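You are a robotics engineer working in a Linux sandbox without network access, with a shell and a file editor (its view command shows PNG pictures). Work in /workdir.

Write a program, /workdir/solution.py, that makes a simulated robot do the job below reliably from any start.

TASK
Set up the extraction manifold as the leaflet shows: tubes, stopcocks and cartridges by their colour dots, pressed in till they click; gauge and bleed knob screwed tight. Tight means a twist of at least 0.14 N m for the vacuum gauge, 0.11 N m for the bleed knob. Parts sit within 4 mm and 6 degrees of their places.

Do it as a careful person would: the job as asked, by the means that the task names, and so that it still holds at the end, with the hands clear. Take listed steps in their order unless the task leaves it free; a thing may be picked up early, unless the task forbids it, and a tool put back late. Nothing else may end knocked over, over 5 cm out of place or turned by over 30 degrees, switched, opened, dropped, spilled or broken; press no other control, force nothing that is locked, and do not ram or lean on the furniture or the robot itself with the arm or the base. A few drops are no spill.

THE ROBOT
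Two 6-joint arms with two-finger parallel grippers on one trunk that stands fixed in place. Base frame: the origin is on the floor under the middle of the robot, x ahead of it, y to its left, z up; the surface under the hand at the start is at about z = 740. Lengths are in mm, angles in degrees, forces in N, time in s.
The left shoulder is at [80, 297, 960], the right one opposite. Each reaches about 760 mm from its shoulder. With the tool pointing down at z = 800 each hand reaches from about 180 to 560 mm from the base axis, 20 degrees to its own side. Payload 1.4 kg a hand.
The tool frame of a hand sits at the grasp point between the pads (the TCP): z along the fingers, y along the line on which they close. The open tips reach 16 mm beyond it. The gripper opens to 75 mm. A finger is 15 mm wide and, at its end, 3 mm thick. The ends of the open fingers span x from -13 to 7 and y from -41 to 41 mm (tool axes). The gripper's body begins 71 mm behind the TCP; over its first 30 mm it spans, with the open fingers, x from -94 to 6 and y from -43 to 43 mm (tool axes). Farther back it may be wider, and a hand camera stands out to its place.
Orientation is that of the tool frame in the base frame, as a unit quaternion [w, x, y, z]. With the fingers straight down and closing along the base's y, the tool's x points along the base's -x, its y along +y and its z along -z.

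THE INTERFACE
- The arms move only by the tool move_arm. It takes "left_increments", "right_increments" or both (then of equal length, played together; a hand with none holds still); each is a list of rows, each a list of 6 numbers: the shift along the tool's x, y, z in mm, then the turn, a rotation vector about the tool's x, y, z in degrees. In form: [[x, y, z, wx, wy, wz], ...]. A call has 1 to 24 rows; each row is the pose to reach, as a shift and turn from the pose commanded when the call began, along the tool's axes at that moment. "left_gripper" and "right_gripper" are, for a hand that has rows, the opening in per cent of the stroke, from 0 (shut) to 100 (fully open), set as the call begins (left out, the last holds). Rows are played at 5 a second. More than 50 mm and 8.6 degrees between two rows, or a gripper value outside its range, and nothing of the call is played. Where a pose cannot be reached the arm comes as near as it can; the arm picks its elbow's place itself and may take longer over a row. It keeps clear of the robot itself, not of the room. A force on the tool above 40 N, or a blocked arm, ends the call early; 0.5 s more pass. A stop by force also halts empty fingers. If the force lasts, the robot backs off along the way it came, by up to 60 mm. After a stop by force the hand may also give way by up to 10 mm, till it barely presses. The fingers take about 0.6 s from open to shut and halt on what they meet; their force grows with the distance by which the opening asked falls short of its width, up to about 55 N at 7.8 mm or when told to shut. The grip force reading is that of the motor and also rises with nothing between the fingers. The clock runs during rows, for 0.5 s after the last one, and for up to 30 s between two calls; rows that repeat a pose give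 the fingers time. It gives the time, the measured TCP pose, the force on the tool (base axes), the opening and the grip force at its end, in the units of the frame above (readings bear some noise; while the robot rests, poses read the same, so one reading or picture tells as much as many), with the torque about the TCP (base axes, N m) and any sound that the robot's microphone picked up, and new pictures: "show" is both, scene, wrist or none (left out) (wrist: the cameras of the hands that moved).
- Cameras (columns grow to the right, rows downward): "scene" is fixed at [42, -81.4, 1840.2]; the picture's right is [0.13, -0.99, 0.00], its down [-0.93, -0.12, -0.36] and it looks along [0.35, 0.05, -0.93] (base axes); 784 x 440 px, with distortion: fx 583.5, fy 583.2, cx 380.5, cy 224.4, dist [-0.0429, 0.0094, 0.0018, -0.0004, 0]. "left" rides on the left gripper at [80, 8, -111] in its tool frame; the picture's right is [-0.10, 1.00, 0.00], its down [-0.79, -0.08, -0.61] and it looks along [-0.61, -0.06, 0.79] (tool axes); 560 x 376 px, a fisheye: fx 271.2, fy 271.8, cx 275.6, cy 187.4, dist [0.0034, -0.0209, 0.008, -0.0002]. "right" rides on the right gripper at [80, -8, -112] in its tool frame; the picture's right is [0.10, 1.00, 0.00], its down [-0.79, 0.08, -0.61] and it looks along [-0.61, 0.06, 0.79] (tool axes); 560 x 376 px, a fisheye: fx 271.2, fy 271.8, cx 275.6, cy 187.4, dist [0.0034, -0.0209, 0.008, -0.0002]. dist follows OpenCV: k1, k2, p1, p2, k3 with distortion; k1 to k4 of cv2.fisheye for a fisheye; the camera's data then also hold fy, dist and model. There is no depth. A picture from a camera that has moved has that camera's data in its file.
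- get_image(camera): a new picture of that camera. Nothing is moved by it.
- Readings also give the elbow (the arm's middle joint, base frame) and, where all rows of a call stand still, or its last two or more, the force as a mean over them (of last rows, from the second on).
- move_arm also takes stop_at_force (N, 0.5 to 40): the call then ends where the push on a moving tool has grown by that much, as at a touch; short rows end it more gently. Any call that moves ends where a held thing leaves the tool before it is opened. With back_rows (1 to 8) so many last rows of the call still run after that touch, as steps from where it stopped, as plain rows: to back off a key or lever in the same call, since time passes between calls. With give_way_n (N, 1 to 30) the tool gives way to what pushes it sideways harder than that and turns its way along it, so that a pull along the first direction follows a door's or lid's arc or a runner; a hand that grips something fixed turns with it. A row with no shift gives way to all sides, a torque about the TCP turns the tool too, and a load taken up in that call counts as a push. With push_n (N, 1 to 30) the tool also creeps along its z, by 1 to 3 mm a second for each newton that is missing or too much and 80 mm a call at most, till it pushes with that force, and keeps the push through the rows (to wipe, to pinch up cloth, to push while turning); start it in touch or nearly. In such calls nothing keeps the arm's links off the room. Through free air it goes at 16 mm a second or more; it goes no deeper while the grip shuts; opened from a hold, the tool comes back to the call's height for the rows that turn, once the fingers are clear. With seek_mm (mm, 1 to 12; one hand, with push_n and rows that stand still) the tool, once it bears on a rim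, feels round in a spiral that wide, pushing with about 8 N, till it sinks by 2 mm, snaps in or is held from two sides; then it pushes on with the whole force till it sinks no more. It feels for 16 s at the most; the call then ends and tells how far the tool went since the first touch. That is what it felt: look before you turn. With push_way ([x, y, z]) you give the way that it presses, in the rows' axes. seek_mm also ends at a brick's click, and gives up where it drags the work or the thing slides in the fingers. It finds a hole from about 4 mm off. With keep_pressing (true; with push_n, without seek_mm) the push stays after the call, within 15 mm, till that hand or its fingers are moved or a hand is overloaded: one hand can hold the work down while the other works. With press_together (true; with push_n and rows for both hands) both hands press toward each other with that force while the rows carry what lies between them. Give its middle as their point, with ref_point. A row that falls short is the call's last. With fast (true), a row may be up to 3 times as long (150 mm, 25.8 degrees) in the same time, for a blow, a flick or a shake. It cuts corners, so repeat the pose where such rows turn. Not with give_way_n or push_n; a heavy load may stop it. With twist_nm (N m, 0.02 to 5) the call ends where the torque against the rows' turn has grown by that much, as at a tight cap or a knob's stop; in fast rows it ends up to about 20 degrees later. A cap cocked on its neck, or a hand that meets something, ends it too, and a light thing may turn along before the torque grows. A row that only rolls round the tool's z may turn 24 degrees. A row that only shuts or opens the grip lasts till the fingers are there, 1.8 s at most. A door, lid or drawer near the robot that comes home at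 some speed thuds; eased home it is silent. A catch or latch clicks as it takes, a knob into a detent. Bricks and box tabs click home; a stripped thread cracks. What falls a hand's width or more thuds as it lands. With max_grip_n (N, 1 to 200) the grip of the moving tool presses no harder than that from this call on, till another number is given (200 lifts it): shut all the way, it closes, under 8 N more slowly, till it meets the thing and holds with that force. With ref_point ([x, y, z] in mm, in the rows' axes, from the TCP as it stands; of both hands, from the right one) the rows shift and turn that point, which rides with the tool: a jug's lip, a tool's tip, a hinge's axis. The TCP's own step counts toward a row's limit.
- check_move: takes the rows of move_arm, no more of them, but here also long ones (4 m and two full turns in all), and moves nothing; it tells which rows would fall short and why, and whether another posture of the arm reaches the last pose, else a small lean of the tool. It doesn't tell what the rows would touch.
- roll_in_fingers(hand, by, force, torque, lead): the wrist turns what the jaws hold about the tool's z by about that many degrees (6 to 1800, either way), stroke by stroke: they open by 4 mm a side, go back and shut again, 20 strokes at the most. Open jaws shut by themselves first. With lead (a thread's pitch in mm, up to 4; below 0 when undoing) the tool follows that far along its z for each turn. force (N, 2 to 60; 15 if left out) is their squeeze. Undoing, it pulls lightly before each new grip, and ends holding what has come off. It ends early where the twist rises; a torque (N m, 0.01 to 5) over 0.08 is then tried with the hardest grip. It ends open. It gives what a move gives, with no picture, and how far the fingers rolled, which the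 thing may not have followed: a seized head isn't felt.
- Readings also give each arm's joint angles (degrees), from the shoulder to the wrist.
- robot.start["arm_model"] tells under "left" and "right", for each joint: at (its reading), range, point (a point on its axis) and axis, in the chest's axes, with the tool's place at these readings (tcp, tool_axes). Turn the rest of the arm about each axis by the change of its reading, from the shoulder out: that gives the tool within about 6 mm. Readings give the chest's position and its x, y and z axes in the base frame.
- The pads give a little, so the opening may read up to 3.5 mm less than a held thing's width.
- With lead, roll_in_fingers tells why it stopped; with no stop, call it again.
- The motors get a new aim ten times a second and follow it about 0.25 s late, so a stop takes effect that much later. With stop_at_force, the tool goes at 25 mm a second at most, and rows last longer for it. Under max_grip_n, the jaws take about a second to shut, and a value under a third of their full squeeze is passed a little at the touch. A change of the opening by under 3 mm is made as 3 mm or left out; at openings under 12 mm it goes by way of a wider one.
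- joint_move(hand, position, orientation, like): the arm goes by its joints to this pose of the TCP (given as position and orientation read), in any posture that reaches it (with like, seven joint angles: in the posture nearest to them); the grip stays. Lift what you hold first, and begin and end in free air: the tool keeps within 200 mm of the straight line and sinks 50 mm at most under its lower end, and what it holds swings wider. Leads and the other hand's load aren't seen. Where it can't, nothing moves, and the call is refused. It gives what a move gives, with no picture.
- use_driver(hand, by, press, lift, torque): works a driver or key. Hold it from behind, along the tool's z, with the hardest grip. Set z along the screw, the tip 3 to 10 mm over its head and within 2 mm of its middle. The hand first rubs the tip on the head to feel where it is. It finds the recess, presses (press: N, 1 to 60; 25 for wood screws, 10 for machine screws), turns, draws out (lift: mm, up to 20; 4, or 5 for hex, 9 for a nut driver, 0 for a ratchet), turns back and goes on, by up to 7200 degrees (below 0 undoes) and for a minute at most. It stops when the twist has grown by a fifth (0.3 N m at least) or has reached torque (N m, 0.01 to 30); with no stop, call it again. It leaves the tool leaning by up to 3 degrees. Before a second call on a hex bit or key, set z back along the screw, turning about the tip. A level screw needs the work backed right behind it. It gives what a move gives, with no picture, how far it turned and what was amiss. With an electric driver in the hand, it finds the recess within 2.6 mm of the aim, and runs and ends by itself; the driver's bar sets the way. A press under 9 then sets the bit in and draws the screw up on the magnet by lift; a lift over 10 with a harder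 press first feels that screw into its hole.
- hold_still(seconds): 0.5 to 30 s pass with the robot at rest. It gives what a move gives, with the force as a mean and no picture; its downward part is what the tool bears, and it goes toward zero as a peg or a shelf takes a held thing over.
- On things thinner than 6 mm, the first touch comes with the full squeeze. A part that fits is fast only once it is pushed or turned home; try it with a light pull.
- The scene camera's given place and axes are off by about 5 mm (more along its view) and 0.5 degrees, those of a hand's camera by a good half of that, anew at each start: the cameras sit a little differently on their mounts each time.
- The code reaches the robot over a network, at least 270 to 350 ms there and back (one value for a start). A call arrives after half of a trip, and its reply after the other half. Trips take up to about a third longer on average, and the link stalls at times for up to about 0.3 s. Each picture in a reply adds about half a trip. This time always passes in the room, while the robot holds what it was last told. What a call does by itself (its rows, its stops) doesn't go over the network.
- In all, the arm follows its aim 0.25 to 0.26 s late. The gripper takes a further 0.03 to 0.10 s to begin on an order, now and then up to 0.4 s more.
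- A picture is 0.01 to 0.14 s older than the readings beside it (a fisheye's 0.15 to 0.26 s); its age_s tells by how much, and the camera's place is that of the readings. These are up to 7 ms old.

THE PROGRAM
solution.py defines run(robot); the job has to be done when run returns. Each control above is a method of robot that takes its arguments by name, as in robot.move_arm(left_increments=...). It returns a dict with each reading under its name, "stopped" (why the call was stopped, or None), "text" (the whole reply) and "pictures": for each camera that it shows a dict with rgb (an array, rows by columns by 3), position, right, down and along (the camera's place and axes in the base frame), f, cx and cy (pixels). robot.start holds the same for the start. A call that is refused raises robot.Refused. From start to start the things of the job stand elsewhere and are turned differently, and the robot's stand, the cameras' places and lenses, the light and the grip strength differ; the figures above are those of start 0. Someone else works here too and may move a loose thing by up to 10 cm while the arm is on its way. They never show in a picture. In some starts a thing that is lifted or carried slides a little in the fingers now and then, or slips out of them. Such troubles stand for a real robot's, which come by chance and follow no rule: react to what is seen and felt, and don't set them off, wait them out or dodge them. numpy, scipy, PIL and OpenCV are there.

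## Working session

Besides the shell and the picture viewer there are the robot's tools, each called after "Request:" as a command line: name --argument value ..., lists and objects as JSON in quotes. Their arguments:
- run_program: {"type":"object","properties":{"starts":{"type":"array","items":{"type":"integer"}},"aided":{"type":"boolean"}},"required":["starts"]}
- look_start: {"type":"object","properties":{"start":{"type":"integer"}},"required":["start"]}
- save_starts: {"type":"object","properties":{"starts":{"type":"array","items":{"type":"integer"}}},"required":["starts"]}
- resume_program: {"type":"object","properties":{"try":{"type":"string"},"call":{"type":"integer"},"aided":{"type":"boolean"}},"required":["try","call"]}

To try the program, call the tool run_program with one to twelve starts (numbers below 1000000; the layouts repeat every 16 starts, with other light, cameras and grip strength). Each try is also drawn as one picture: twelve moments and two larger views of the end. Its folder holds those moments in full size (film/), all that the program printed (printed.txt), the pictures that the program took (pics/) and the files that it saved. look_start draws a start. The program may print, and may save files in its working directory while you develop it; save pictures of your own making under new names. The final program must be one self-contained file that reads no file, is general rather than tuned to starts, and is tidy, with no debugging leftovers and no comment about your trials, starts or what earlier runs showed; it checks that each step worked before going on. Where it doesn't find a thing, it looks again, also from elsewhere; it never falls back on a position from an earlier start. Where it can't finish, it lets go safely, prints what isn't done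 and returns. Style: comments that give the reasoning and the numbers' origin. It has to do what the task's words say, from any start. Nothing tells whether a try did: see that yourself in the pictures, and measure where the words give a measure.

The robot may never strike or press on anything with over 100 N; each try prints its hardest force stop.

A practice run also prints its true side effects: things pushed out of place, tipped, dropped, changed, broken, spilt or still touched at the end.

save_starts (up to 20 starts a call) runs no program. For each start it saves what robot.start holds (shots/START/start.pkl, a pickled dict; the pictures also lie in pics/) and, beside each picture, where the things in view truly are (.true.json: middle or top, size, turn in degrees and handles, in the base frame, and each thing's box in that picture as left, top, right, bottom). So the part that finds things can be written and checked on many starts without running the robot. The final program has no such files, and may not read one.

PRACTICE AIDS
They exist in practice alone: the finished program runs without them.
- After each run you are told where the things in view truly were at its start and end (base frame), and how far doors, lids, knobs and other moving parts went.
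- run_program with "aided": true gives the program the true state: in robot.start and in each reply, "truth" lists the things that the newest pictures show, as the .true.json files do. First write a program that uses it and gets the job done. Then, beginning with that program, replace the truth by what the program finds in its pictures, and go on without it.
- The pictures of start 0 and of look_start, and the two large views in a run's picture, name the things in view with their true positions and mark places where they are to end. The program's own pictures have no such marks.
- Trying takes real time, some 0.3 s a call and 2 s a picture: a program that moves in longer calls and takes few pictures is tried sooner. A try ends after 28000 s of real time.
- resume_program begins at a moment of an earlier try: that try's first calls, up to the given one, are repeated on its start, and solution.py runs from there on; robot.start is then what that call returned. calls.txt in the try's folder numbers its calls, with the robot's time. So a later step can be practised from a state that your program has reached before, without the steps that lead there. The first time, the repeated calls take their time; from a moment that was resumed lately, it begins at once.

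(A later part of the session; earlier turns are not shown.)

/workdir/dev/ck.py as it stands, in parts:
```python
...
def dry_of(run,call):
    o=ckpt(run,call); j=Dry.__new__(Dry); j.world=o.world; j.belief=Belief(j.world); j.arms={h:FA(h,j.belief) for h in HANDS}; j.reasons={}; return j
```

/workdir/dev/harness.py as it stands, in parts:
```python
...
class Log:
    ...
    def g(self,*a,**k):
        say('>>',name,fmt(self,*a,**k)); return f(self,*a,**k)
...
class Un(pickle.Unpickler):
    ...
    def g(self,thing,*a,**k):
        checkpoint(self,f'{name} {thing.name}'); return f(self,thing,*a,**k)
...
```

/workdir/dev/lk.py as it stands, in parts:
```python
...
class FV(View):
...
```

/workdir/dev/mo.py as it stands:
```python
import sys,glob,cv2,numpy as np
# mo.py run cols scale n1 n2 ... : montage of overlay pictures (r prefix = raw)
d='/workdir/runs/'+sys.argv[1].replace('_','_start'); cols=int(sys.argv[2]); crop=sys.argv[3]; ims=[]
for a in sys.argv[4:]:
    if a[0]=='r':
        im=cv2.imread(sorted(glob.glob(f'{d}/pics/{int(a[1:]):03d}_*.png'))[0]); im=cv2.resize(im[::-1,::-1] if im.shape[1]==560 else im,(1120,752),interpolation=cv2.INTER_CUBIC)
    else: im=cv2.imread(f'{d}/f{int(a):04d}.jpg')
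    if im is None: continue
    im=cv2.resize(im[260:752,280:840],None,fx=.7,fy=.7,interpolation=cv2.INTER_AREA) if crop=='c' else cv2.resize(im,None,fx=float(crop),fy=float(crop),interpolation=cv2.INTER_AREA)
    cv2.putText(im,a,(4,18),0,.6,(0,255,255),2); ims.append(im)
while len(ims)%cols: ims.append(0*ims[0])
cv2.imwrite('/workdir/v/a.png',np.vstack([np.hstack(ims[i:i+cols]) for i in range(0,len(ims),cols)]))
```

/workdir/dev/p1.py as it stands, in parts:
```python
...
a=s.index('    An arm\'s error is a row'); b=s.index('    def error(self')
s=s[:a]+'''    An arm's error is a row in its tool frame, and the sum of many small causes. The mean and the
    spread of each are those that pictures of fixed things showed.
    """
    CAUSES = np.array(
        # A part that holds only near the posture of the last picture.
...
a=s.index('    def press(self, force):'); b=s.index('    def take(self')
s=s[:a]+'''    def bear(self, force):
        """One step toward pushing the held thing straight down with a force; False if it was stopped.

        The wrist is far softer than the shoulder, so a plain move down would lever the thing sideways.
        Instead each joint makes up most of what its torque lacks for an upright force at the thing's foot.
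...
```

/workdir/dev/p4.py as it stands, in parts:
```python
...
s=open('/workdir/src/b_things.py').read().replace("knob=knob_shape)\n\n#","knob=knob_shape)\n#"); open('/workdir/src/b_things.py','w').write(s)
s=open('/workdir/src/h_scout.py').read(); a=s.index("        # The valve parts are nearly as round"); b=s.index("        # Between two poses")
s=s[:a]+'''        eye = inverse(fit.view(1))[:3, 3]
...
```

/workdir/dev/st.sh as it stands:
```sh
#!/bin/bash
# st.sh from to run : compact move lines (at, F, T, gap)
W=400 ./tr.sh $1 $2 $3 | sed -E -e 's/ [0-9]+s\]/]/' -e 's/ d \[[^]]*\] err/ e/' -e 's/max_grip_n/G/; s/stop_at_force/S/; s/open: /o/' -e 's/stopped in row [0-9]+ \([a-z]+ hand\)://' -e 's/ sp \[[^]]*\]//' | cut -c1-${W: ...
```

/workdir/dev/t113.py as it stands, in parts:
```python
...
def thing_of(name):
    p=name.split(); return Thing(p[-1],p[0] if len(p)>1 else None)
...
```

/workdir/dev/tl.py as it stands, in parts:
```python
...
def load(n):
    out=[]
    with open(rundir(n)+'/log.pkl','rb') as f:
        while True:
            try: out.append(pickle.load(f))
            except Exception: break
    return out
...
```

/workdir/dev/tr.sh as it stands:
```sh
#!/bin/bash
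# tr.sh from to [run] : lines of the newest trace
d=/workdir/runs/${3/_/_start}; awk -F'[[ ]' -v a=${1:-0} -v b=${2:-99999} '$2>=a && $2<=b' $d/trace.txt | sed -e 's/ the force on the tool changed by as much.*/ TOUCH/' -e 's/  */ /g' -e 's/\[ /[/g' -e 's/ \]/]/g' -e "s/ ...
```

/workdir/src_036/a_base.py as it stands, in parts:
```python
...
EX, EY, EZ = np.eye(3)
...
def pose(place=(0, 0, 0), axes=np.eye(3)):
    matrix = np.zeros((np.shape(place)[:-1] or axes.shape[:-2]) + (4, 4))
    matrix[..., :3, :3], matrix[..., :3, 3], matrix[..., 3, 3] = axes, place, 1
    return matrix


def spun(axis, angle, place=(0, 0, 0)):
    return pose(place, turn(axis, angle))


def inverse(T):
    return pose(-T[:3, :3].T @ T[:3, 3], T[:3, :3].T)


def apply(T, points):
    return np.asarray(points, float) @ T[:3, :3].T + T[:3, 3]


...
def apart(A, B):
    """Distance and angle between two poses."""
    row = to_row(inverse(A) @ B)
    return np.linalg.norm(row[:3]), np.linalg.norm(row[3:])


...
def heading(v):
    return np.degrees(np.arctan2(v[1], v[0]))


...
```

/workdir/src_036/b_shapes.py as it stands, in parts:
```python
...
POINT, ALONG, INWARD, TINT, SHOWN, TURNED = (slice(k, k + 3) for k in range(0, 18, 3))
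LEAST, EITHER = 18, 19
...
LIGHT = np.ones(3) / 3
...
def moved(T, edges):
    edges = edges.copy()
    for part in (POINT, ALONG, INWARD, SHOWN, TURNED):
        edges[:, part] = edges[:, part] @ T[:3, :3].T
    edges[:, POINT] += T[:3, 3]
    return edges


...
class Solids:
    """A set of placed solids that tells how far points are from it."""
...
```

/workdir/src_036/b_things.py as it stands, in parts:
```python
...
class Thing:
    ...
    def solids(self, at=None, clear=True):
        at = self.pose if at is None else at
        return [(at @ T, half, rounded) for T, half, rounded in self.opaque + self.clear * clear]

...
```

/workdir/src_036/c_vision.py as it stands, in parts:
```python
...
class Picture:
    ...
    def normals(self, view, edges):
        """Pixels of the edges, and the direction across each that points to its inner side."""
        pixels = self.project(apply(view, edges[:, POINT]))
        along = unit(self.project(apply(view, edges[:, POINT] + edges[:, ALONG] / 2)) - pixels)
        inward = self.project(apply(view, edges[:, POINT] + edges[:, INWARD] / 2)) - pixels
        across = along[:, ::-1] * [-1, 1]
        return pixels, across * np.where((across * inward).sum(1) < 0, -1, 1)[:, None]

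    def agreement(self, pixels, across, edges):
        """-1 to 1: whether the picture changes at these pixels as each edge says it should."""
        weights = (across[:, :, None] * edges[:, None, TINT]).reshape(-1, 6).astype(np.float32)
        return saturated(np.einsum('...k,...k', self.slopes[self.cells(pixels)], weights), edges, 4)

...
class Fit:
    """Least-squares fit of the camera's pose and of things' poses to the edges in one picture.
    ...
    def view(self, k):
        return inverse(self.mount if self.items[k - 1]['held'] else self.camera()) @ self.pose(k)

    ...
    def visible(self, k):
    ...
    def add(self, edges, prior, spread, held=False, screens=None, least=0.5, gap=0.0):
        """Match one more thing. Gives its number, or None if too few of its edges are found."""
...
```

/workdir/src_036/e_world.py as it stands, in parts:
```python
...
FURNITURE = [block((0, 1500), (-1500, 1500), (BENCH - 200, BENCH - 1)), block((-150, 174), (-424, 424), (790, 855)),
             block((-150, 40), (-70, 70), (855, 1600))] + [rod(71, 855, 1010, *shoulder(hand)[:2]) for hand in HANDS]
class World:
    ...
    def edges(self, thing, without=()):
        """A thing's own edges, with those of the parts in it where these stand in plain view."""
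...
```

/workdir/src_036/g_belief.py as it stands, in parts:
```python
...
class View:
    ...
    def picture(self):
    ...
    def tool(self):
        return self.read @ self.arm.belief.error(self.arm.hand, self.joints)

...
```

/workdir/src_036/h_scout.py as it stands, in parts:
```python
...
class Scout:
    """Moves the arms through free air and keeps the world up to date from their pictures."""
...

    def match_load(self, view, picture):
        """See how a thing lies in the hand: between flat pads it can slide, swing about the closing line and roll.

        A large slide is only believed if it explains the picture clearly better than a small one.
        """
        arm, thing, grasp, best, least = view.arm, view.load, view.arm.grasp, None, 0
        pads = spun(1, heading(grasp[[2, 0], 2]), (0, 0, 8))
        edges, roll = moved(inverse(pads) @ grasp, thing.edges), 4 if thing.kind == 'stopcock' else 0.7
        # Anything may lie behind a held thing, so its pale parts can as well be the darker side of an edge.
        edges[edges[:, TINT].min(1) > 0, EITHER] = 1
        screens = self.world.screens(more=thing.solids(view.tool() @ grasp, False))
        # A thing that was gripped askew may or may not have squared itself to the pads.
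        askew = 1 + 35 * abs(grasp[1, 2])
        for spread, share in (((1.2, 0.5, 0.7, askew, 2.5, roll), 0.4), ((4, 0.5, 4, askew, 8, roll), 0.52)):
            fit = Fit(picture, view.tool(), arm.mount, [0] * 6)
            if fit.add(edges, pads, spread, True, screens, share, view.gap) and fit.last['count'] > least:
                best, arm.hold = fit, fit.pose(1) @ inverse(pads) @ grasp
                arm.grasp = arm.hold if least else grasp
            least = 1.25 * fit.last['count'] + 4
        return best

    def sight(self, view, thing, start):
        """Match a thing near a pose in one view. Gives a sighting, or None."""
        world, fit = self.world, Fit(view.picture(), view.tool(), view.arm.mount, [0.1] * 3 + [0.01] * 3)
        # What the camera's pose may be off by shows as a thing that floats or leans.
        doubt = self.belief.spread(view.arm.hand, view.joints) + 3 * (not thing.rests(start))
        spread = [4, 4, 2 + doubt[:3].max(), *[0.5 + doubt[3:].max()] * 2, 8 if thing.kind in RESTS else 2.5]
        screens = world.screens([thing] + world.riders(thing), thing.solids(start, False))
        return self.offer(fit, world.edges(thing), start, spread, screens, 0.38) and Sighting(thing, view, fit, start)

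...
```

```bash
cd /workdir/dev; cat > t117.py <<'E'
# multi-start held fit for long parts
from t113 import *
H=pickle.load(open('held.pkl','rb')); j=dry_of('036_126',300)
np.set_printoptions(precision=2,suppress=True,linewidth=200)
def one(v,t,g,spread):
    pads=spun(1,heading(g[[2,0],2]),(0,0,8)); e=t.edges.copy(); pale=e[:,TINT].min(1)>0; e[pale,EITHER]=1
    ends=~pale&(np.abs(e[:,INWARD][:,2])>.9); e[ends,TINT]-=.5*LIGHT
    fit=Fit(v.picture(),v.tool(),v.arm.mount,[0]*6)
    if not fit.add(moved(inverse(pads)@g,e),pads,spread,True,Solids(t.solids(v.tool()@g,False)+FURNITURE[1:]),0,v.gap): return None
    s=fit.visible(1); a=fit.picture.agreement(*fit.picture.normals(fit.view(1),s),s)
    return fit,fit.pose(1)@inverse(pads)@g,a.mean(),a[s[:,EITHER]==0].mean()
if __name__=='__main__':
  out=[]
  for i,r in enumerate(H):
    t=thing_of(r['load'])
    if t.kind!=sys.argv[1]: continue
    v=FV(j,r); g=r['grasp']; ask=1+35*abs(g[1,2])
    pivot=pose(apply(g,(0,0,73)) if t.kind=='cartridge' and v.gap>16 else (0,0,8))
    row=[one(v,t,g,(1.2,.5,.7,ask,2.5,.7))]+[one(v,t,pivot@spun(1,a)@inverse(pivot)@g,(4,.8,4,ask+1,7,.7)) for a in (0,-15,15,-30,30)]
    out.append((i,r['run'],r['n'],[x and (x[1],x[0].last['count'],x[0].last['share'],x[2],x[3]) for x in row],g))
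  pickle.dump(out,open(f'ms_{sys.argv[1]}.pkl','wb'))
E
(OMP_NUM_THREADS=1 python t117.py cartridge &  OMP_NUM_THREADS=1 python t117.py tube; wait); cat > t118.py <<'E'
from t113 import *
np.set_printoptions(precision=2,suppress=True,linewidth=200)
for kind in ('cartridge','tube'):
    out=pickle.load(open(f'ms_{kind}.pkl','rb')); sc=np.array([[x[3] if x else -1 for x in o[3]] for o in out])
    print(kind,'nominal pct',np.percentile(sc[:,0],[1,5,10,15,20,50,90]))
    for o,s in zip(out,sc):
        k=s.argmax(); d=np.linalg.norm((o[3][k][0]-(o[3][0][0] if o[3][0] else o[4]))[:3,3])
        if d>2.5 and s[k]>s[0]+.03 or s[0]<.3: print(o[0],o[1],o[2],s,'foot',(o[3][k][0]-o[4])[:3,3].round(1),'ang %.0f'%apart(o[3][k][0],o[4])[1],'sh %.2f %.2f'%(o[3][0][2] if o[3][0] else 0,o[3][k][2]))
E
python t118.py
```

```text
cartridge nominal pct [0.09 0.13 0.24 0.34 0.4  0.49 0.55]
17 034_100 405 [ 0.34 -1.    0.34  0.45  0.11  0.21] foot [-10.8   2.9  -9.4] ang 12 sh 0.56 0.80
18 034_100 407 [0.29 0.53 0.24 0.51 0.2  0.16] foot [-10.6   2.7  -9.5] ang 10 sh 0.74 1.00
20 034_100 429 [0.3  0.41 0.37 0.33 0.37 0.34] foot [-7.2 -1.3  8. ] ang 9 sh 0.61 0.67
64 034_101 538 [0.39 0.48 0.39 0.49 0.36 0.49] foot [ 13.1   0.8 -28.5] ang 29 sh 0.44 0.73
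188 034_105 345 [0.31 0.33 0.34 0.31 0.29 0.33] foot [-12.4  -0.8  13.3] ang 17 sh 0.67 0.58
189 034_105 347 [0.32 0.32 0.37 0.36 0.31 0.35] foot [-12.8  -0.8  13.9] ang 17 sh 0.63 0.55
217 034_105 801 [0.44 0.43 0.35 0.5  0.36 0.51] foot [ 15.    1.3 -17.9] ang 19 sh 0.76 0.63
254 034_106 701 [0.39 0.39 0.41 0.39 0.32 0.42] foot [ 14.6   3.3 -23.3] ang 18 sh 0.74 0.69
255 034_106 703 [0.41 0.43 0.39 0.43 0.33 0.46] foot [ 16.1   2.1 -26.1] ang 20 sh 0.77 0.70
417 034_97 955 [0.42 0.42 0.42 0.43 0.35 0.45] foot [ 25.9  -4.3 -18.1] ang 25 sh 0.80 0.48
418 034_97 957 [0.44 0.48 0.45 0.49 0.36 0.42] foot [12.3 -0.1 -8.3] ang 10 sh 0.78 0.45
457 034_98 739 [0.5  0.51 0.54 0.49 0.34 0.43] foot [-1.6  0.   3.1] ang 3 sh 0.71 0.67
458 034_98 741 [0.52 0.53 0.55 0.46 0.34 0.47] foot [-1.8  0.4  3.2] ang 3 sh 0.73 0.76
585 036_102 774 [0.43 0.45 0.44 0.44 0.35 0.46] foot [ 20.3   2.6 -24.5] ang 22 sh 0.86 0.42
587 036_102 804 [0.46 0.48 0.47 0.51 0.39 0.44] foot [ 5.5 -0.3 -6.2] ang 6 sh 0.84 0.65
623 036_107 698 [0.37 0.4  0.33 0.42 0.29 0.4 ] foot [ 10.6   0.7 -11.3] ang 11 sh 0.69 0.51
663 036_108 700 [0.39 0.38 0.37 0.41 0.29 0.43] foot [ 19.    1.7 -23. ] ang 27 sh 0.70 0.49
664 036_108 702 [0.38 0.46 0.41 0.42 0.36 0.46] foot [ 6.9  0.4 -4.9] ang 8 sh 0.62 0.63
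706 036_115 723 [0.45 0.52 0.48 0.51 0.43 0.44] foot [ 5.1 -0.9 -4.8] ang 3 sh 0.82 0.62
724 036_116 386 [0.34 0.26 0.26 0.41 0.19 0.21] foot [-10.1   0.5  -8.3] ang 12 sh 0.77 1.00
725 036_116 388 [0.35 0.27 0.37 0.43 0.19 0.18] foot [-9.3  0.8 -9.3] ang 14 sh 0.76 0.71
754 036_116 811 [0.47 0.51 0.44 0.47 0.4  0.42] foot [ 5.5  0.2 -5.4] ang 4 sh 0.90 0.70
891 036_126 353 [0.28 0.38 0.38 0.37 0.48 0.34] foot [-36.1   2.1  23.6] ang 31 sh 0.31 0.69
892 036_126 355 [0.27 0.36 0.39 0.37 0.46 0.3 ] foot [-36.3   2.   23.8] ang 31 sh 0.40 0.62
893 036_126 362 [0.26 0.4  0.45 0.28 0.47 0.29] foot [-25.4   3.1  17.2] ang 22 sh 0.32 0.73
894 036_126 369 [0.2  0.39 0.43 0.35 0.47 0.3 ] foot [-36.2   2.6  23.6] ang 31 sh 0.30 0.71
895 036_126 376 [0.21 0.34 0.39 0.31 0.47 0.27] foot [-36.2   2.6  23.2] ang 32 sh 0.32 0.67
896 036_126 383 [0.22 0.37 0.4  0.32 0.49 0.29] foot [-36.2   3.1  23.2] ang 32 sh 0.24 0.70
897 036_126 392 [0.23 0.38 0.45 0.36 0.51 0.36] foot [-36.4   2.9  23.6] ang 32 sh 0.33 0.70
898 036_126 399 [0.25 0.35 0.46 0.35 0.49 0.35] foot [-36.2   3.   23.2] ang 32 sh 0.26 0.72
899 036_126 408 [0.3  0.37 0.42 0.38 0.51 0.32] foot [-28.2   2.6  19.2] ang 24 sh 0.39 0.80
900 036_126 417 [0.28 0.39 0.43 0.37 0.47 0.3 ] foot [-37.6   3.4  23.7] ang 33 sh 0.32 0.74
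901 036_126 426 [0.29 0.37 0.5  0.41 0.51 0.23] foot [-19.7   2.8  13.2] ang 18 sh 0.30 0.61
902 036_126 435 [0.21 0.33 0.44 0.24 0.45 0.33] foot [-34.4   2.7  23.1] ang 30 sh 0.24 0.64
903 036_126 438 [0.2  0.34 0.39 0.27 0.41 0.24] foot [-28.8   2.8  20.9] ang 23 sh 0.32 0.81
904 036_126 441 [0.15 0.32 0.36 0.22 0.4  0.25] foot [-34.4   1.   23.5] ang 29 sh 0.18 0.66
905 036_126 443 [0.12 0.3  0.35 0.29 0.38 0.26] foot [-33.9   1.5  21.9] ang 30 sh 0.22 0.67
906 036_126 452 [0.13 0.28 0.37 0.22 0.4  0.32] foot [-34.2   1.2  22.4] ang 30 sh 0.16 0.64
907 036_126 461 [0.11 0.26 0.41 0.28 0.37 0.27] foot [-30.9   1.5  15.6] ang 31 sh 0.22 0.79
908 036_126 468 [0.11 0.29 0.34 0.24 0.39 0.25] foot [-30.3   2.2  20.6] ang 26 sh 0.29 0.67
909 036_126 477 [0.17 0.26 0.34 0.27 0.39 0.28] foot [-27.7   2.8  16.7] ang 26 sh 0.26 0.70
910 036_126 486 [0.1  0.3  0.43 0.21 0.42 0.26] foot [-30.8   2.5  15.6] ang 31 sh 0.22 0.73
911 036_126 493 [0.17 0.35 0.36 0.36 0.43 0.31] foot [-34.9   2.5  19.2] ang 32 sh 0.27 0.74
954 036_131 639 [0.5  0.52 0.54 0.52 0.36 0.3 ] foot [-0.5 -2.5  3.7] ang 2 sh 0.54 0.72
956 036_131 669 [0.42 0.42 0.41 0.45 0.34 0.46] foot [ 15.8   1.6 -21.7] ang 22 sh 0.67 0.56
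960 036_131 725 [0.42 0.44 0.45 0.42 0.29 0.45] foot [ 16.9   2.  -19.5] ang 20 sh 0.70 0.54
996 036_136 632 [0.45 0.49 0.5  0.45 0.51 0.29] foot [-5.   2.2 10.2] ang 9 sh 0.65 0.81
997 036_136 648 [0.42 0.53 0.53 0.4  0.53 0.29] foot [-5.5  2.7 10.5] ang 10 sh 0.77 0.96
998 036_136 662 [0.33 0.51 0.52 0.41 0.52 0.38] foot [-8.7  3.6 14.7] ang 16 sh 0.57 0.80
999 036_136 674 [0.2  0.24 0.27 0.25 0.43 0.21] foot [-29.6   7.2  34.4] ang 38 sh 0.25 0.62
1000 036_136 683 [0.22 0.24 0.27 0.24 0.42 0.21] foot [-31.    6.6  36.6] ang 39 sh 0.22 0.68
1001 036_136 690 [0.22 0.24 0.32 0.23 0.4  0.21] foot [-26.7   3.   33.3] ang 34 sh 0.24 0.55
1002 036_136 699 [0.25 0.27 0.27 0.24 0.39 0.2 ] foot [-33.7   3.7  38.6] ang 41 sh 0.24 0.70
1003 036_136 706 [0.22 0.24 0.3  0.25 0.43 0.2 ] foot [-31.1   7.7  35.5] ang 40 sh 0.20 0.74
1004 036_136 717 [0.19 0.23 0.21 0.26 0.41 0.24] foot [-35.1   6.5  39.3] ang 43 sh 0.30 0.81
1005 036_136 719 [0.24 0.27 0.25 0.28 0.39 0.23] foot [-30.4   3.2  39.7] ang 36 sh 0.39 0.64
1006 036_136 740 [0.07 0.22 0.32 0.17 0.31 0.15] foot [-12.   -3.9  22.9] ang 20 sh 0.22 0.47
1007 036_136 742 [0.08 0.16 0.31 0.23 0.34 0.28] foot [-15.2  -4.9  25.4] ang 21 sh 0.16 0.48
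1008 036_136 749 [0.09 0.17 0.32 0.2  0.33 0.21] foot [-16.5  -5.   24.9] ang 23 sh 0.22 0.39
1009 036_136 756 [0.12 0.24 0.33 0.24 0.35 0.2 ] foot [-16.6  -3.5  25. ] ang 24 sh 0.24 0.38
1010 036_136 763 [0.09 0.21 0.32 0.23 0.32 0.23] foot [-15.4  -4.3  25.9] ang 22 sh 0.22 0.37
1011 036_136 770 [0.1  0.22 0.34 0.25 0.33 0.21] foot [-15.4  -5.   22.6] ang 21 sh 0.24 0.47
1012 036_136 777 [0.08 0.19 0.34 0.24 0.34 0.2 ] foot [-15.3  -4.8  22.6] ang 22 sh 0.24 0.41
1013 036_136 784 [0.1  0.16 0.32 0.22 0.34 0.2 ] foot [-15.8  -4.2  26.6] ang 22 sh 0.18 0.44
1014 036_136 791 [0.09 0.2  0.31 0.21 0.3  0.21] foot [-14.9  -5.5  22. ] ang 21 sh 0.25 0.49
1015 036_136 800 [0.11 0.27 0.34 0.21 0.29 0.19] foot [-16.1  -6.3  23.3] ang 23 sh 0.18 0.53
1016 036_136 808 [0.1  0.25 0.35 0.25 0.34 0.22] foot [-15.6  -5.3  22.7] ang 23 sh 0.22 0.51
1017 036_136 820 [0.2  0.22 0.22 0.17 0.27 0.21] foot [-28.    3.3  37.6] ang 36 sh 0.33 0.38
1018 036_136 822 [0.13 0.22 0.22 0.22 0.27 0.24] foot [-31.1   3.5  36.8] ang 39 sh 0.24 0.44
1051 036_96 713 [0.43 0.46 0.42 0.45 0.36 0.43] foot [ 4.9 -1.8 -3.8] ang 8 sh 0.75 0.56
tube nominal pct [0.33 0.39 0.44 0.45 0.46 0.51 0.57]
50 034_101 393 [0.49 0.47 0.46 0.53 0.43 0.42] foot [ 18.4   0.2 -11. ] ang 16 sh 0.79 0.36
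52 034_101 419 [0.51 0.49 0.55 0.52 0.56 0.48] foot [-26.8   1.1  26.3] ang 24 sh 0.79 0.63
59 034_101 488 [ 0.57  0.57  0.61  0.56 -1.   -1.  ] foot [-8.6 -0.3 -0. ] ang 5 sh 0.80 0.60
144 034_104 359 [0.45 0.45 0.48 0.42 0.36 0.48] foot [ 27.4  -1.2 -28.1] ang 27 sh 0.79 0.46
182 034_105 278 [0.51 0.51 0.52 0.54 0.48 0.51] foot [ 11.8  -0.1 -14.9] ang 12 sh 0.90 0.71
223 034_106 243 [0.5  0.53 0.54 0.48 0.43 0.38] foot [-6.6 -0.8  3.7] ang 6 sh 0.80 0.83
228 034_106 309 [0.49 0.48 0.49 0.53 0.4  0.47] foot [  9.3   1.8 -13. ] ang 10 sh 0.87 0.72
270 034_109 329 [0.47 0.47 0.52 0.47 0.38 0.29] foot [-11.7   3.6   2. ] ang 7 sh 0.79 0.59
302 034_110 273 [0.42 0.42 0.43 0.43 0.4  0.47] foot [ 17.3   0.4 -36.1] ang 26 sh 0.75 0.59
345 034_111 560 [0.45 0.44 0.46 0.49 0.44 0.45] foot [ 5.   0.  -3.3] ang 4 sh 0.79 0.79
425 034_98 298 [0.38 0.41 0.4  0.42 0.38 0.47] foot [ 21.7  -0.2 -38.9] ang 30 sh 0.57 0.48
426 034_98 300 [0.37 0.39 0.37 0.39 0.35 0.43] foot [ 21.4   1.6 -37.9] ang 29 sh 0.61 0.38
432 034_98 368 [0.48 0.48 0.49 0.51 0.41 0.48] foot [ 4.4  0.4 -4. ] ang 4 sh 0.78 0.62
465 034_99 499 [0.5  0.54 0.53 0.54 0.3  0.35] foot [-3.4  0.2  4.4] ang 3 sh 0.54 0.84
470 034_99 530 [0.5  0.55 0.56 0.52 0.55 0.26] foot [ -0.1   0.5 -11.1] ang 7 sh 0.69 0.84
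471 034_99 539 [0.51 0.54 0.55 0.5  0.56 0.31] foot [  0.7   0.7 -18.3] ang 11 sh 0.64 0.71
472 034_99 548 [ 0.51  0.52  0.54  0.49  0.55 -1.  ] foot [  0.7   0.7 -18.4] ang 11 sh 0.61 0.62
473 034_99 557 [0.47 0.53 0.53 0.48 0.53 0.31] foot [ -0.2   0.3 -11.2] ang 7 sh 0.70 0.80
474 034_99 566 [0.48 0.55 0.55 0.49 0.54 0.29] foot [ -0.3   0.5 -11.1] ang 7 sh 0.63 0.84
475 034_99 575 [0.49 0.56 0.56 0.5  0.55 0.35] foot [ -0.3   0.4 -10.9] ang 7 sh 0.73 0.80
476 034_99 584 [0.47 0.52 0.53 0.47 0.53 0.37] foot [  0.9   0.8 -19.7] ang 12 sh 0.77 0.67
477 034_99 593 [0.48 0.53 0.55 0.47 0.53 0.33] foot [ -0.4   0.4 -10.8] ang 7 sh 0.71 0.77
478 034_99 595 [0.48 0.54 0.54 0.47 0.52 0.27] foot [ -0.4   0.5 -10.8] ang 7 sh 0.71 0.81
479 034_99 604 [0.47 0.52 0.52 0.47 0.53 0.3 ] foot [  0.8   0.8 -19.4] ang 12 sh 0.71 0.71
480 034_99 613 [0.48 0.53 0.55 0.47 0.53 0.32] foot [ -0.4   0.3 -10.8] ang 7 sh 0.71 0.77
481 034_99 622 [0.49 0.56 0.57 0.48 0.55 0.36] foot [ -0.4   0.6 -10.8] ang 7 sh 0.74 0.81
482 034_99 630 [0.49 0.54 0.56 0.49 0.54 0.37] foot [ -0.4   0.4 -10.7] ang 6 sh 0.70 0.77
483 034_99 639 [0.47 0.52 0.55 0.47 0.52 0.36] foot [ -0.4   0.4 -10.5] ang 6 sh 0.74 0.81
484 034_99 648 [0.48 0.53 0.56 0.48 0.54 0.36] foot [ -0.4   0.6 -10.6] ang 6 sh 0.70 0.77
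485 034_99 657 [0.49 0.56 0.56 0.5  0.55 0.37] foot [-0.7  0.1 -7.8] ang 5 sh 0.77 0.84
486 034_99 666 [0.48 0.52 0.55 0.47 0.53 0.29] foot [ -0.3   0.4 -10.9] ang 7 sh 0.74 0.81
487 034_99 675 [0.49 0.54 0.56 0.49 0.53 0.31] foot [ -0.4   0.6 -10.5] ang 6 sh 0.74 0.81
488 034_99 684 [0.56 0.59 0.59 0.53 0.56 0.33] foot [-0.7  0.3 -7.5] ang 5 sh 0.77 0.88
489 034_99 686 [0.54 0.55 0.58 0.52 0.55 0.36] foot [ -0.4   0.5 -10.3] ang 6 sh 0.77 0.84
490 034_99 695 [0.53 0.59 0.59 0.52 0.56 0.35] foot [ -0.4   0.7 -10.2] ang 6 sh 0.81 0.84
494 034_99 731 [0.54 0.57 0.57 0.51 0.54 0.32] foot [ -0.3   0.4 -10.7] ang 6 sh 0.77 0.84
495 034_99 740 [0.55 0.58 0.55 0.51 0.57 0.29] foot [-0.8  0.1 -7.8] ang 5 sh 0.77 0.84
496 034_99 749 [0.54 0.57 0.58 0.52 0.56 0.38] foot [ -0.5   0.5 -10.5] ang 6 sh 0.81 0.84
497 034_99 758 [0.54 0.57 0.57 0.51 0.55 0.3 ] foot [ -0.5   0.4 -10.8] ang 6 sh 0.77 0.84
507 034_99 880 [ 0.47  0.46  0.44  0.5   0.47 -1.  ] foot [5.7 2.2 2. ] ang 4 sh 0.64 0.71
510 034_99 907 [ 0.49  0.52 -1.    0.54  0.54  0.35] foot [-18.5   0.  -11.1] ang 12 sh 0.79 0.76
513 034_99 925 [ 0.52  0.58 -1.    0.59  0.53  0.36] foot [ 5.3 -3.1  2.5] ang 4 sh 0.60 0.73
515 034_99 943 [ 0.37 -1.   -1.   -1.    0.5   0.27] foot [-19.1   0.6 -11.9] ang 13 sh 0.54 0.81
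516 034_99 945 [0.43 0.54 0.52 0.17 0.27 0.25] foot [-10.    0.1  -4.7] ang 6 sh 0.67 0.94
518 034_99 960 [ 0.32  0.35  0.4  -1.    0.42 -1.  ] foot [-27.2   1.4 -19.2] ang 19 sh 0.88 0.53
519 034_99 968 [0.33 0.5  0.49 0.34 0.49 0.2 ] foot [-10.9  -0.8  -5.8] ang 7 sh 0.42 0.96
520 034_99 977 [0.4  0.44 0.39 0.31 0.17 0.19] foot [-12.1  -1.1  -8.7] ang 9 sh 0.83 0.53
526 034_99 1122 [0.57 0.59 0.56 0.6  0.48 0.5 ] foot [ 18.2   0.6 -12.1] ang 15 sh 0.93 0.50
528 034_99 1142 [0.52 0.58 0.6  0.51 0.54 0.46] foot [-7.  -0.5  5.2] ang 6 sh 0.73 0.87
530 034_99 1181 [0.35 0.5  0.3  0.47 0.35 0.41] foot [  3.5   0.1 -19.7] ang 15 sh 0.35 0.81
531 034_99 1183 [0.41 0.49 0.35 0.48 0.32 0.45] foot [  2.5   0.7 -14.8] ang 12 sh 0.37 0.67
532 034_99 1192 [0.41 0.47 0.36 0.5  0.38 0.4 ] foot [  3.   -0.2 -20. ] ang 15 sh 0.41 0.78
533 034_99 1201 [0.39 0.45 0.34 0.46 0.36 0.42] foot [  2.8   0.9 -19.5] ang 15 sh 0.41 0.78
534 034_99 1210 [0.34 0.49 0.35 0.47 0.3  0.42] foot [  3.3  -2.6 -18.4] ang 14 sh 0.44 0.63
535 034_99 1218 [0.39 0.48 0.3  0.46 0.36 0.39] foot [  1.7   1.3 -12.1] ang 11 sh 0.41 0.63
536 034_99 1226 [0.32 0.48 0.34 0.46 0.34 0.42] foot [  2.2   3.4 -13.8] ang 12 sh 0.30 0.44
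537 034_99 1235 [0.36 0.5  0.35 0.44 0.31 0.4 ] foot [  3.2  -2.1 -17.8] ang 14 sh 0.31 0.70
538 034_99 1244 [0.42 0.53 0.37 0.52 0.38 0.42] foot [  2.3  -0.1 -14.2] ang 12 sh 0.48 0.70
539 034_99 1253 [0.36 0.47 0.39 0.49 0.32 0.44] foot [  2.9  -0.6 -19.7] ang 15 sh 0.33 0.81
540 034_99 1260 [0.35 0.43 0.31 0.45 0.26 0.39] foot [  3.   -0.3 -15.4] ang 12 sh 0.59 0.73
560 036_102 390 [0.46 0.46 0.46 0.5  0.42 0.45] foot [ 18.8  -0.2 -14.7] ang 17 sh 0.82 0.50
592 036_107 241 [0.51 0.51 0.55 0.54 0.5  0.47] foot [-2.5 -0.3  3. ] ang 3 sh 0.87 0.90
596 036_107 284 [0.48 0.52 0.51 0.51 0.46 0.47] foot [-5.3 -0.5  4.1] ang 6 sh 0.69 0.79
597 036_107 286 [0.45 0.42 0.48 0.51 0.46 0.46] foot [ 6.5  0.6 -7.2] ang 7 sh 0.66 0.68
637 036_108 298 [0.47 0.48 0.48 0.49 0.42 0.52] foot [ 19.6  -0.4 -30.7] ang 23 sh 0.79 0.76
678 036_115 315 [0.43 0.47 0.44 0.47 0.38 0.48] foot [ 18.4  -3.3 -31.3] ang 22 sh 0.71 0.48
679 036_115 317 [0.47 0.47 0.46 0.47 0.38 0.51] foot [ 21.2   1.4 -38.1] ang 26 sh 0.81 0.52
680 036_115 337 [0.45 0.43 0.44 0.48 0.4  0.48] foot [ 12.8  -0.1 -20.2] ang 15 sh 0.71 0.61
682 036_115 359 [0.5  0.49 0.52 0.5  0.32 0.54] foot [ 30.4   0.4 -28.8] ang 28 sh 0.71 0.46
683 036_115 361 [0.5  0.54 0.55 0.53 0.49 0.48] foot [-4.8 -0.3  2.7] ang 5 sh 0.70 0.89
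684 036_115 378 [0.44 0.46 0.48 0.45 0.32 0.42] foot [-4.6 -0.2  4.3] ang 4 sh 0.72 0.72
763 036_120 286 [0.22 0.5  0.5  0.44 0.48 0.43] foot [-7.2  0.5 -0.8] ang 2 sh 0.43 0.93
770 036_120 352 [0.36 0.38 0.37 0.4  0.29 0.36] foot [  8.7  -2.  -17.2] ang 12 sh 0.52 0.62
841 036_122 259 [0.5  0.54 0.56 0.44 0.55 0.42] foot [-6.4 -0.4  3.7] ang 5 sh 0.77 0.90
846 036_122 299 [0.43 0.43 0.44 0.46 0.23 0.46] foot [ 20.8   4.2 -34.4] ang 24 sh 0.72 0.61
885 036_126 294 [0.5  0.53 0.56 0.52 0.35 0.41] foot [-7.2 -0.8  1.3] ang 5 sh 0.82 0.74
929 036_131 293 [0.5  0.54 0.52 0.51 0.52 0.45] foot [-4.5 -0.3  3.8] ang 5 sh 0.82 0.64
930 036_131 295 [0.51 0.55 0.54 0.51 0.42 0.47] foot [-4.5 -0.1  3.1] ang 5 sh 0.83 0.81
932 036_131 318 [0.46 0.47 0.5  0.47 0.44 0.51] foot [ 19.7   0.  -38.7] ang 26 sh 0.73 0.76
934 036_131 343 [0.44 0.5  0.53 0.48 0.52 0.4 ] foot [-5.8 -0.6  4.4] ang 5 sh 0.77 0.86
935 036_131 365 [0.5  0.5  0.53 0.44 0.47 0.51] foot [-4.  -0.2  2.2] ang 3 sh 0.86 0.85
938 036_131 387 [0.45 0.48 0.5  0.48 0.42 0.43] foot [-4.  -0.4  2.7] ang 3 sh 0.72 0.83
973 036_136 308 [0.45 0.44 0.48 0.49 0.35 0.47] foot [  9.   -0.5 -13.5] ang 10 sh 0.79 0.82
976 036_136 335 [0.42 0.45 0.46 0.42 0.29 0.36] foot [-5.4  0.4 -0.3] ang 3 sh 0.75 0.79
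1023 036_96 249 [0.46 0.46 0.49 0.46 0.41 0.46] foot [-3.2 -0.8  2.5] ang 3 sh 0.72 0.76
1029 036_96 317 [0.49 0.5  0.52 0.53 0.46 0.44] foot [ 4.   0.3 -1.1] ang 4 sh 0.86 0.87/workdir/dev/t117.py:11: RuntimeWarning: Mean of empty slice.
  return fit,fit.pose(1)@inverse(pads)@g,a.mean(),a[s[:,EITHER]==0].mean()
numpy/_core/_methods.py:144: RuntimeWarning: invalid value encountered in divide
  ret = ret.dtype.type(ret / rcount)
/workdir/dev/t117.py:11: RuntimeWarning: Mean of empty slice.
  return fit,fit.pose(1)@inverse(pads)@g,a.mean(),a[s[:,EITHER]==0].mean()
numpy/_core/_methods.py:144: RuntimeWarning: invalid value encountered in divide
  ret = ret.dtype.type(ret / rcount)
```

```bash
cd /workdir/dev; cat > e4.py <<'E'
from sub import sub
s=open('/workdir/src/h_scout.py').read()
a=s.index('    def match_load('); b=s.index('    def sight(')
s=s[:a]+'''    def match_load(self, view, picture):
        """See how a thing lies in the hand: between flat pads it can slide, swing about the closing line and roll.

        A large slide is only believed if it explains the picture clearly better than a small one.
        """
        arm, thing, grasp, best, least = view.arm, view.load, view.arm.grasp, None, 0
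        # Anything may lie behind a held thing, so its pale parts can as well be the darker side of an edge.
        edges, roll = thing.edges.copy(), 4 if thing.kind == 'stopcock' else 0.7
        edges[edges[:, TINT].min(1) > 0, EITHER] = 1
        # A thing that was gripped askew may or may not have squared itself to the pads.
        askew, square = 1 + 35 * abs(grasp[1, 2]), heading(grasp[[2, 0], 2])
        guesses = [(8 * EZ, 0, (1.2, 0.5, 0.7, askew, 2.5, roll), 0.4), (8 * EZ, 0, (4, 0.5, 4, askew, 8, roll), 0.52)]
        # A cartridge is mostly pinched by its thin flange, about which it can swing far.
        if thing.kind == 'cartridge':
            guesses += [(apply(grasp, 73 * EZ), swing, (2, 0.5, 2, askew + 1, 5, roll), 0.6) for swing in (-12, 12, -24, 24, -36)]
        for pivot, swing, spread, share in guesses:
            fit, pads, local = Fit(picture, view.tool(), arm.mount, [0] * 6), spun(1, square + swing, pivot), inverse(spun(1, square, pivot)) @ grasp
            screens = self.world.screens(more=thing.solids(view.tool() @ pads @ local, False))
            if fit.add(moved(local, edges), pads, spread, True, screens, share, view.gap) and fit.last['count'] > least:
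                best, arm.hold = fit, fit.pose(1) @ local
                arm.grasp = arm.hold if least else grasp
            least = max(least, fit.last['count']) if least else 1.25 * fit.last['count'] + 4
        return best

'''+s[b:]
open('/workdir/src/h_scout.py','w').write(s)
E
python e4.py; head -12 dry.py; cat > t119.py <<'E'
# replay match_load over recorded held looks, in sequence
from t113 import *
H=pickle.load(open('held.pkl','rb')); j=dry_of('036_126',300)
j.world.screens=lambda without=(),more=(): Solids(FURNITURE[1:]+list(more))
last=None; out={}
for i,r in enumerate(H):
    t=thing_of(r['load'])
    if t.kind!=sys.argv[1]: continue
    v=FV(j,r); v.load=t; a=v.arm
    if last is None or not np.allclose(last,r['grasp']): a.grasp=a.hold=r['grasp']; key=f"{r['run']}:{r['n']}"
    last=r['grasp']; b=Scout.match_load(j,v,v.picture()); d=(a.hold-r['grasp'])[:3,3]
    if b is None or np.linalg.norm(d)>4: out.setdefault(key,[]).append('?' if b is None else '%.0f,%.0f,%.0f/%.0f'%(*d,100*b.last['share']))
for k,v in out.items(): print(k,*v)
E
OMP_NUM_THREADS=1 python t119.py cartridge
```

```text
# offline dry run of the planner with a fake robot
from t10 import full
from lib import *
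import sys,time,copy,traceback
np.set_printoptions(precision=0,suppress=True)
def world_of(s):
    o=full(s); w=World()
    for a,b in zip(w.things,o.things):
        a.paint(b.colour); a.pose=b.pose.copy()
        if b.seat is not None: a.seat=w.tray; a.depth=770-a.pose[2,3]
    if s==15: w.stand.pose=pose((0,-60,0))@w.stand.pose
    w.stocked=True; w.mark_borders(); return w
034_101:528 12,1,-24/76
036_126:353 -35,2,23/75 -36,3,23/72 -36,2,23/65 -36,2,23/72 -36,3,23/64 -36,3,23/60 -36,3,23/80 -36,2,23/73 -36,3,23/73 -37,3,23/74 -34,3,23/70 -34,3,23/64 -34,2,23/59 -34,1,23/55 -34,2,23/61 -34,1,23/67 -35,1,23/67 -35,2,23/66 -36,2,23/66 -34,3,22/64 -37,3,22/70
036_136:594 -1,-1,4/90 -0,3,2/66 ? -31,6,37/64 -32,8,37/77 -33,8,38/81 -31,8,37/81 -28,8,35/53 -35,8,39/70
036_136:740 ? ? ? ? ? ? ? ? ? ? ? ? ?
```

```bash
cd /workdir/dev; W=150 ./st.sh 515 560 034_101 | grep -E "look|>>|TROUBLE|G:"; python mo.py 034_101 3 c 528 530 538
```

```text
[516] >> seize blue cartridge@bench[304.6 24.5 747.3] left lean55 tilt0 h58
[519] look l d [0.7 -1.1 -1.3 0.2 0.1 -0.1] rack:42/54 tray:38/95 tank:36/100 leaflet:22/96 blue_cartridge:53/100
[521] look l d [-0.5 0.1 -0.2 0. 0. -0.] rack:42/59 leaflet:19/100 blue_cartridge:53/100
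[523] l 1 e [0.6 0.2 0.2] 0.1 at [339.9 76.8 759.3] F [-1.1 -0.1 1.2] T [2 -1 -6] gap 18.0 {G: 200, o0.0}
[524] >> put blue cartridge@tray[63. 48. 4.]
[528] look l d [-0.4 -0. 0.2 -0.1 -0.1 -0.] tray:103/89 leaflet:37/82 HELD [-0.1 -0.1 -0. -0.1 -1.1 -0.] 44 0.88
[530] look l d [-0.1 0.4 -0.3 -0. -0.1 -0.] tray:111/90 leaflet:43/98 HELD [-0.3 -0.2 -0.1 0.1 0.4 -0.] 37 0.74
[538] look l d [0.7 -0.1 0. 0. -0. 0.] tray:108/84 leaflet:39/89 HELD [-7.2 -0.1 1.4 0.7 18.9 -0.] 38 0.76
[546] TROUBLE the blue cartridge lies badly in the hand
[554] >> relocate blue cartridge
[554] >> inspect blue cartridge [360.4 113.1] missed 0
[557] look l d [-0.2 0.1 -0.1 0.1 -0. -0.1] tray:337/92 tank:57/74 stand:78/100 rack:17/61 leaflet:20/80
[557] look l d [-0.2 -0. 0. 0. -0. -0.] tray:339/93 tank:57/74 stand:78/100 rack:17/61 leaflet:20/80 blue_cartridge:41/79
[557] >> seize blue cartridge@bench[363.7 114.6 740.] left lean20 tilt0 h45
[559] look l d [0.3 -0.4 -0.1 0. 0. 0.] rack:95/83 tank:73/83 tray:318/90 stand:43/100 blue_cartridge:38/79
```

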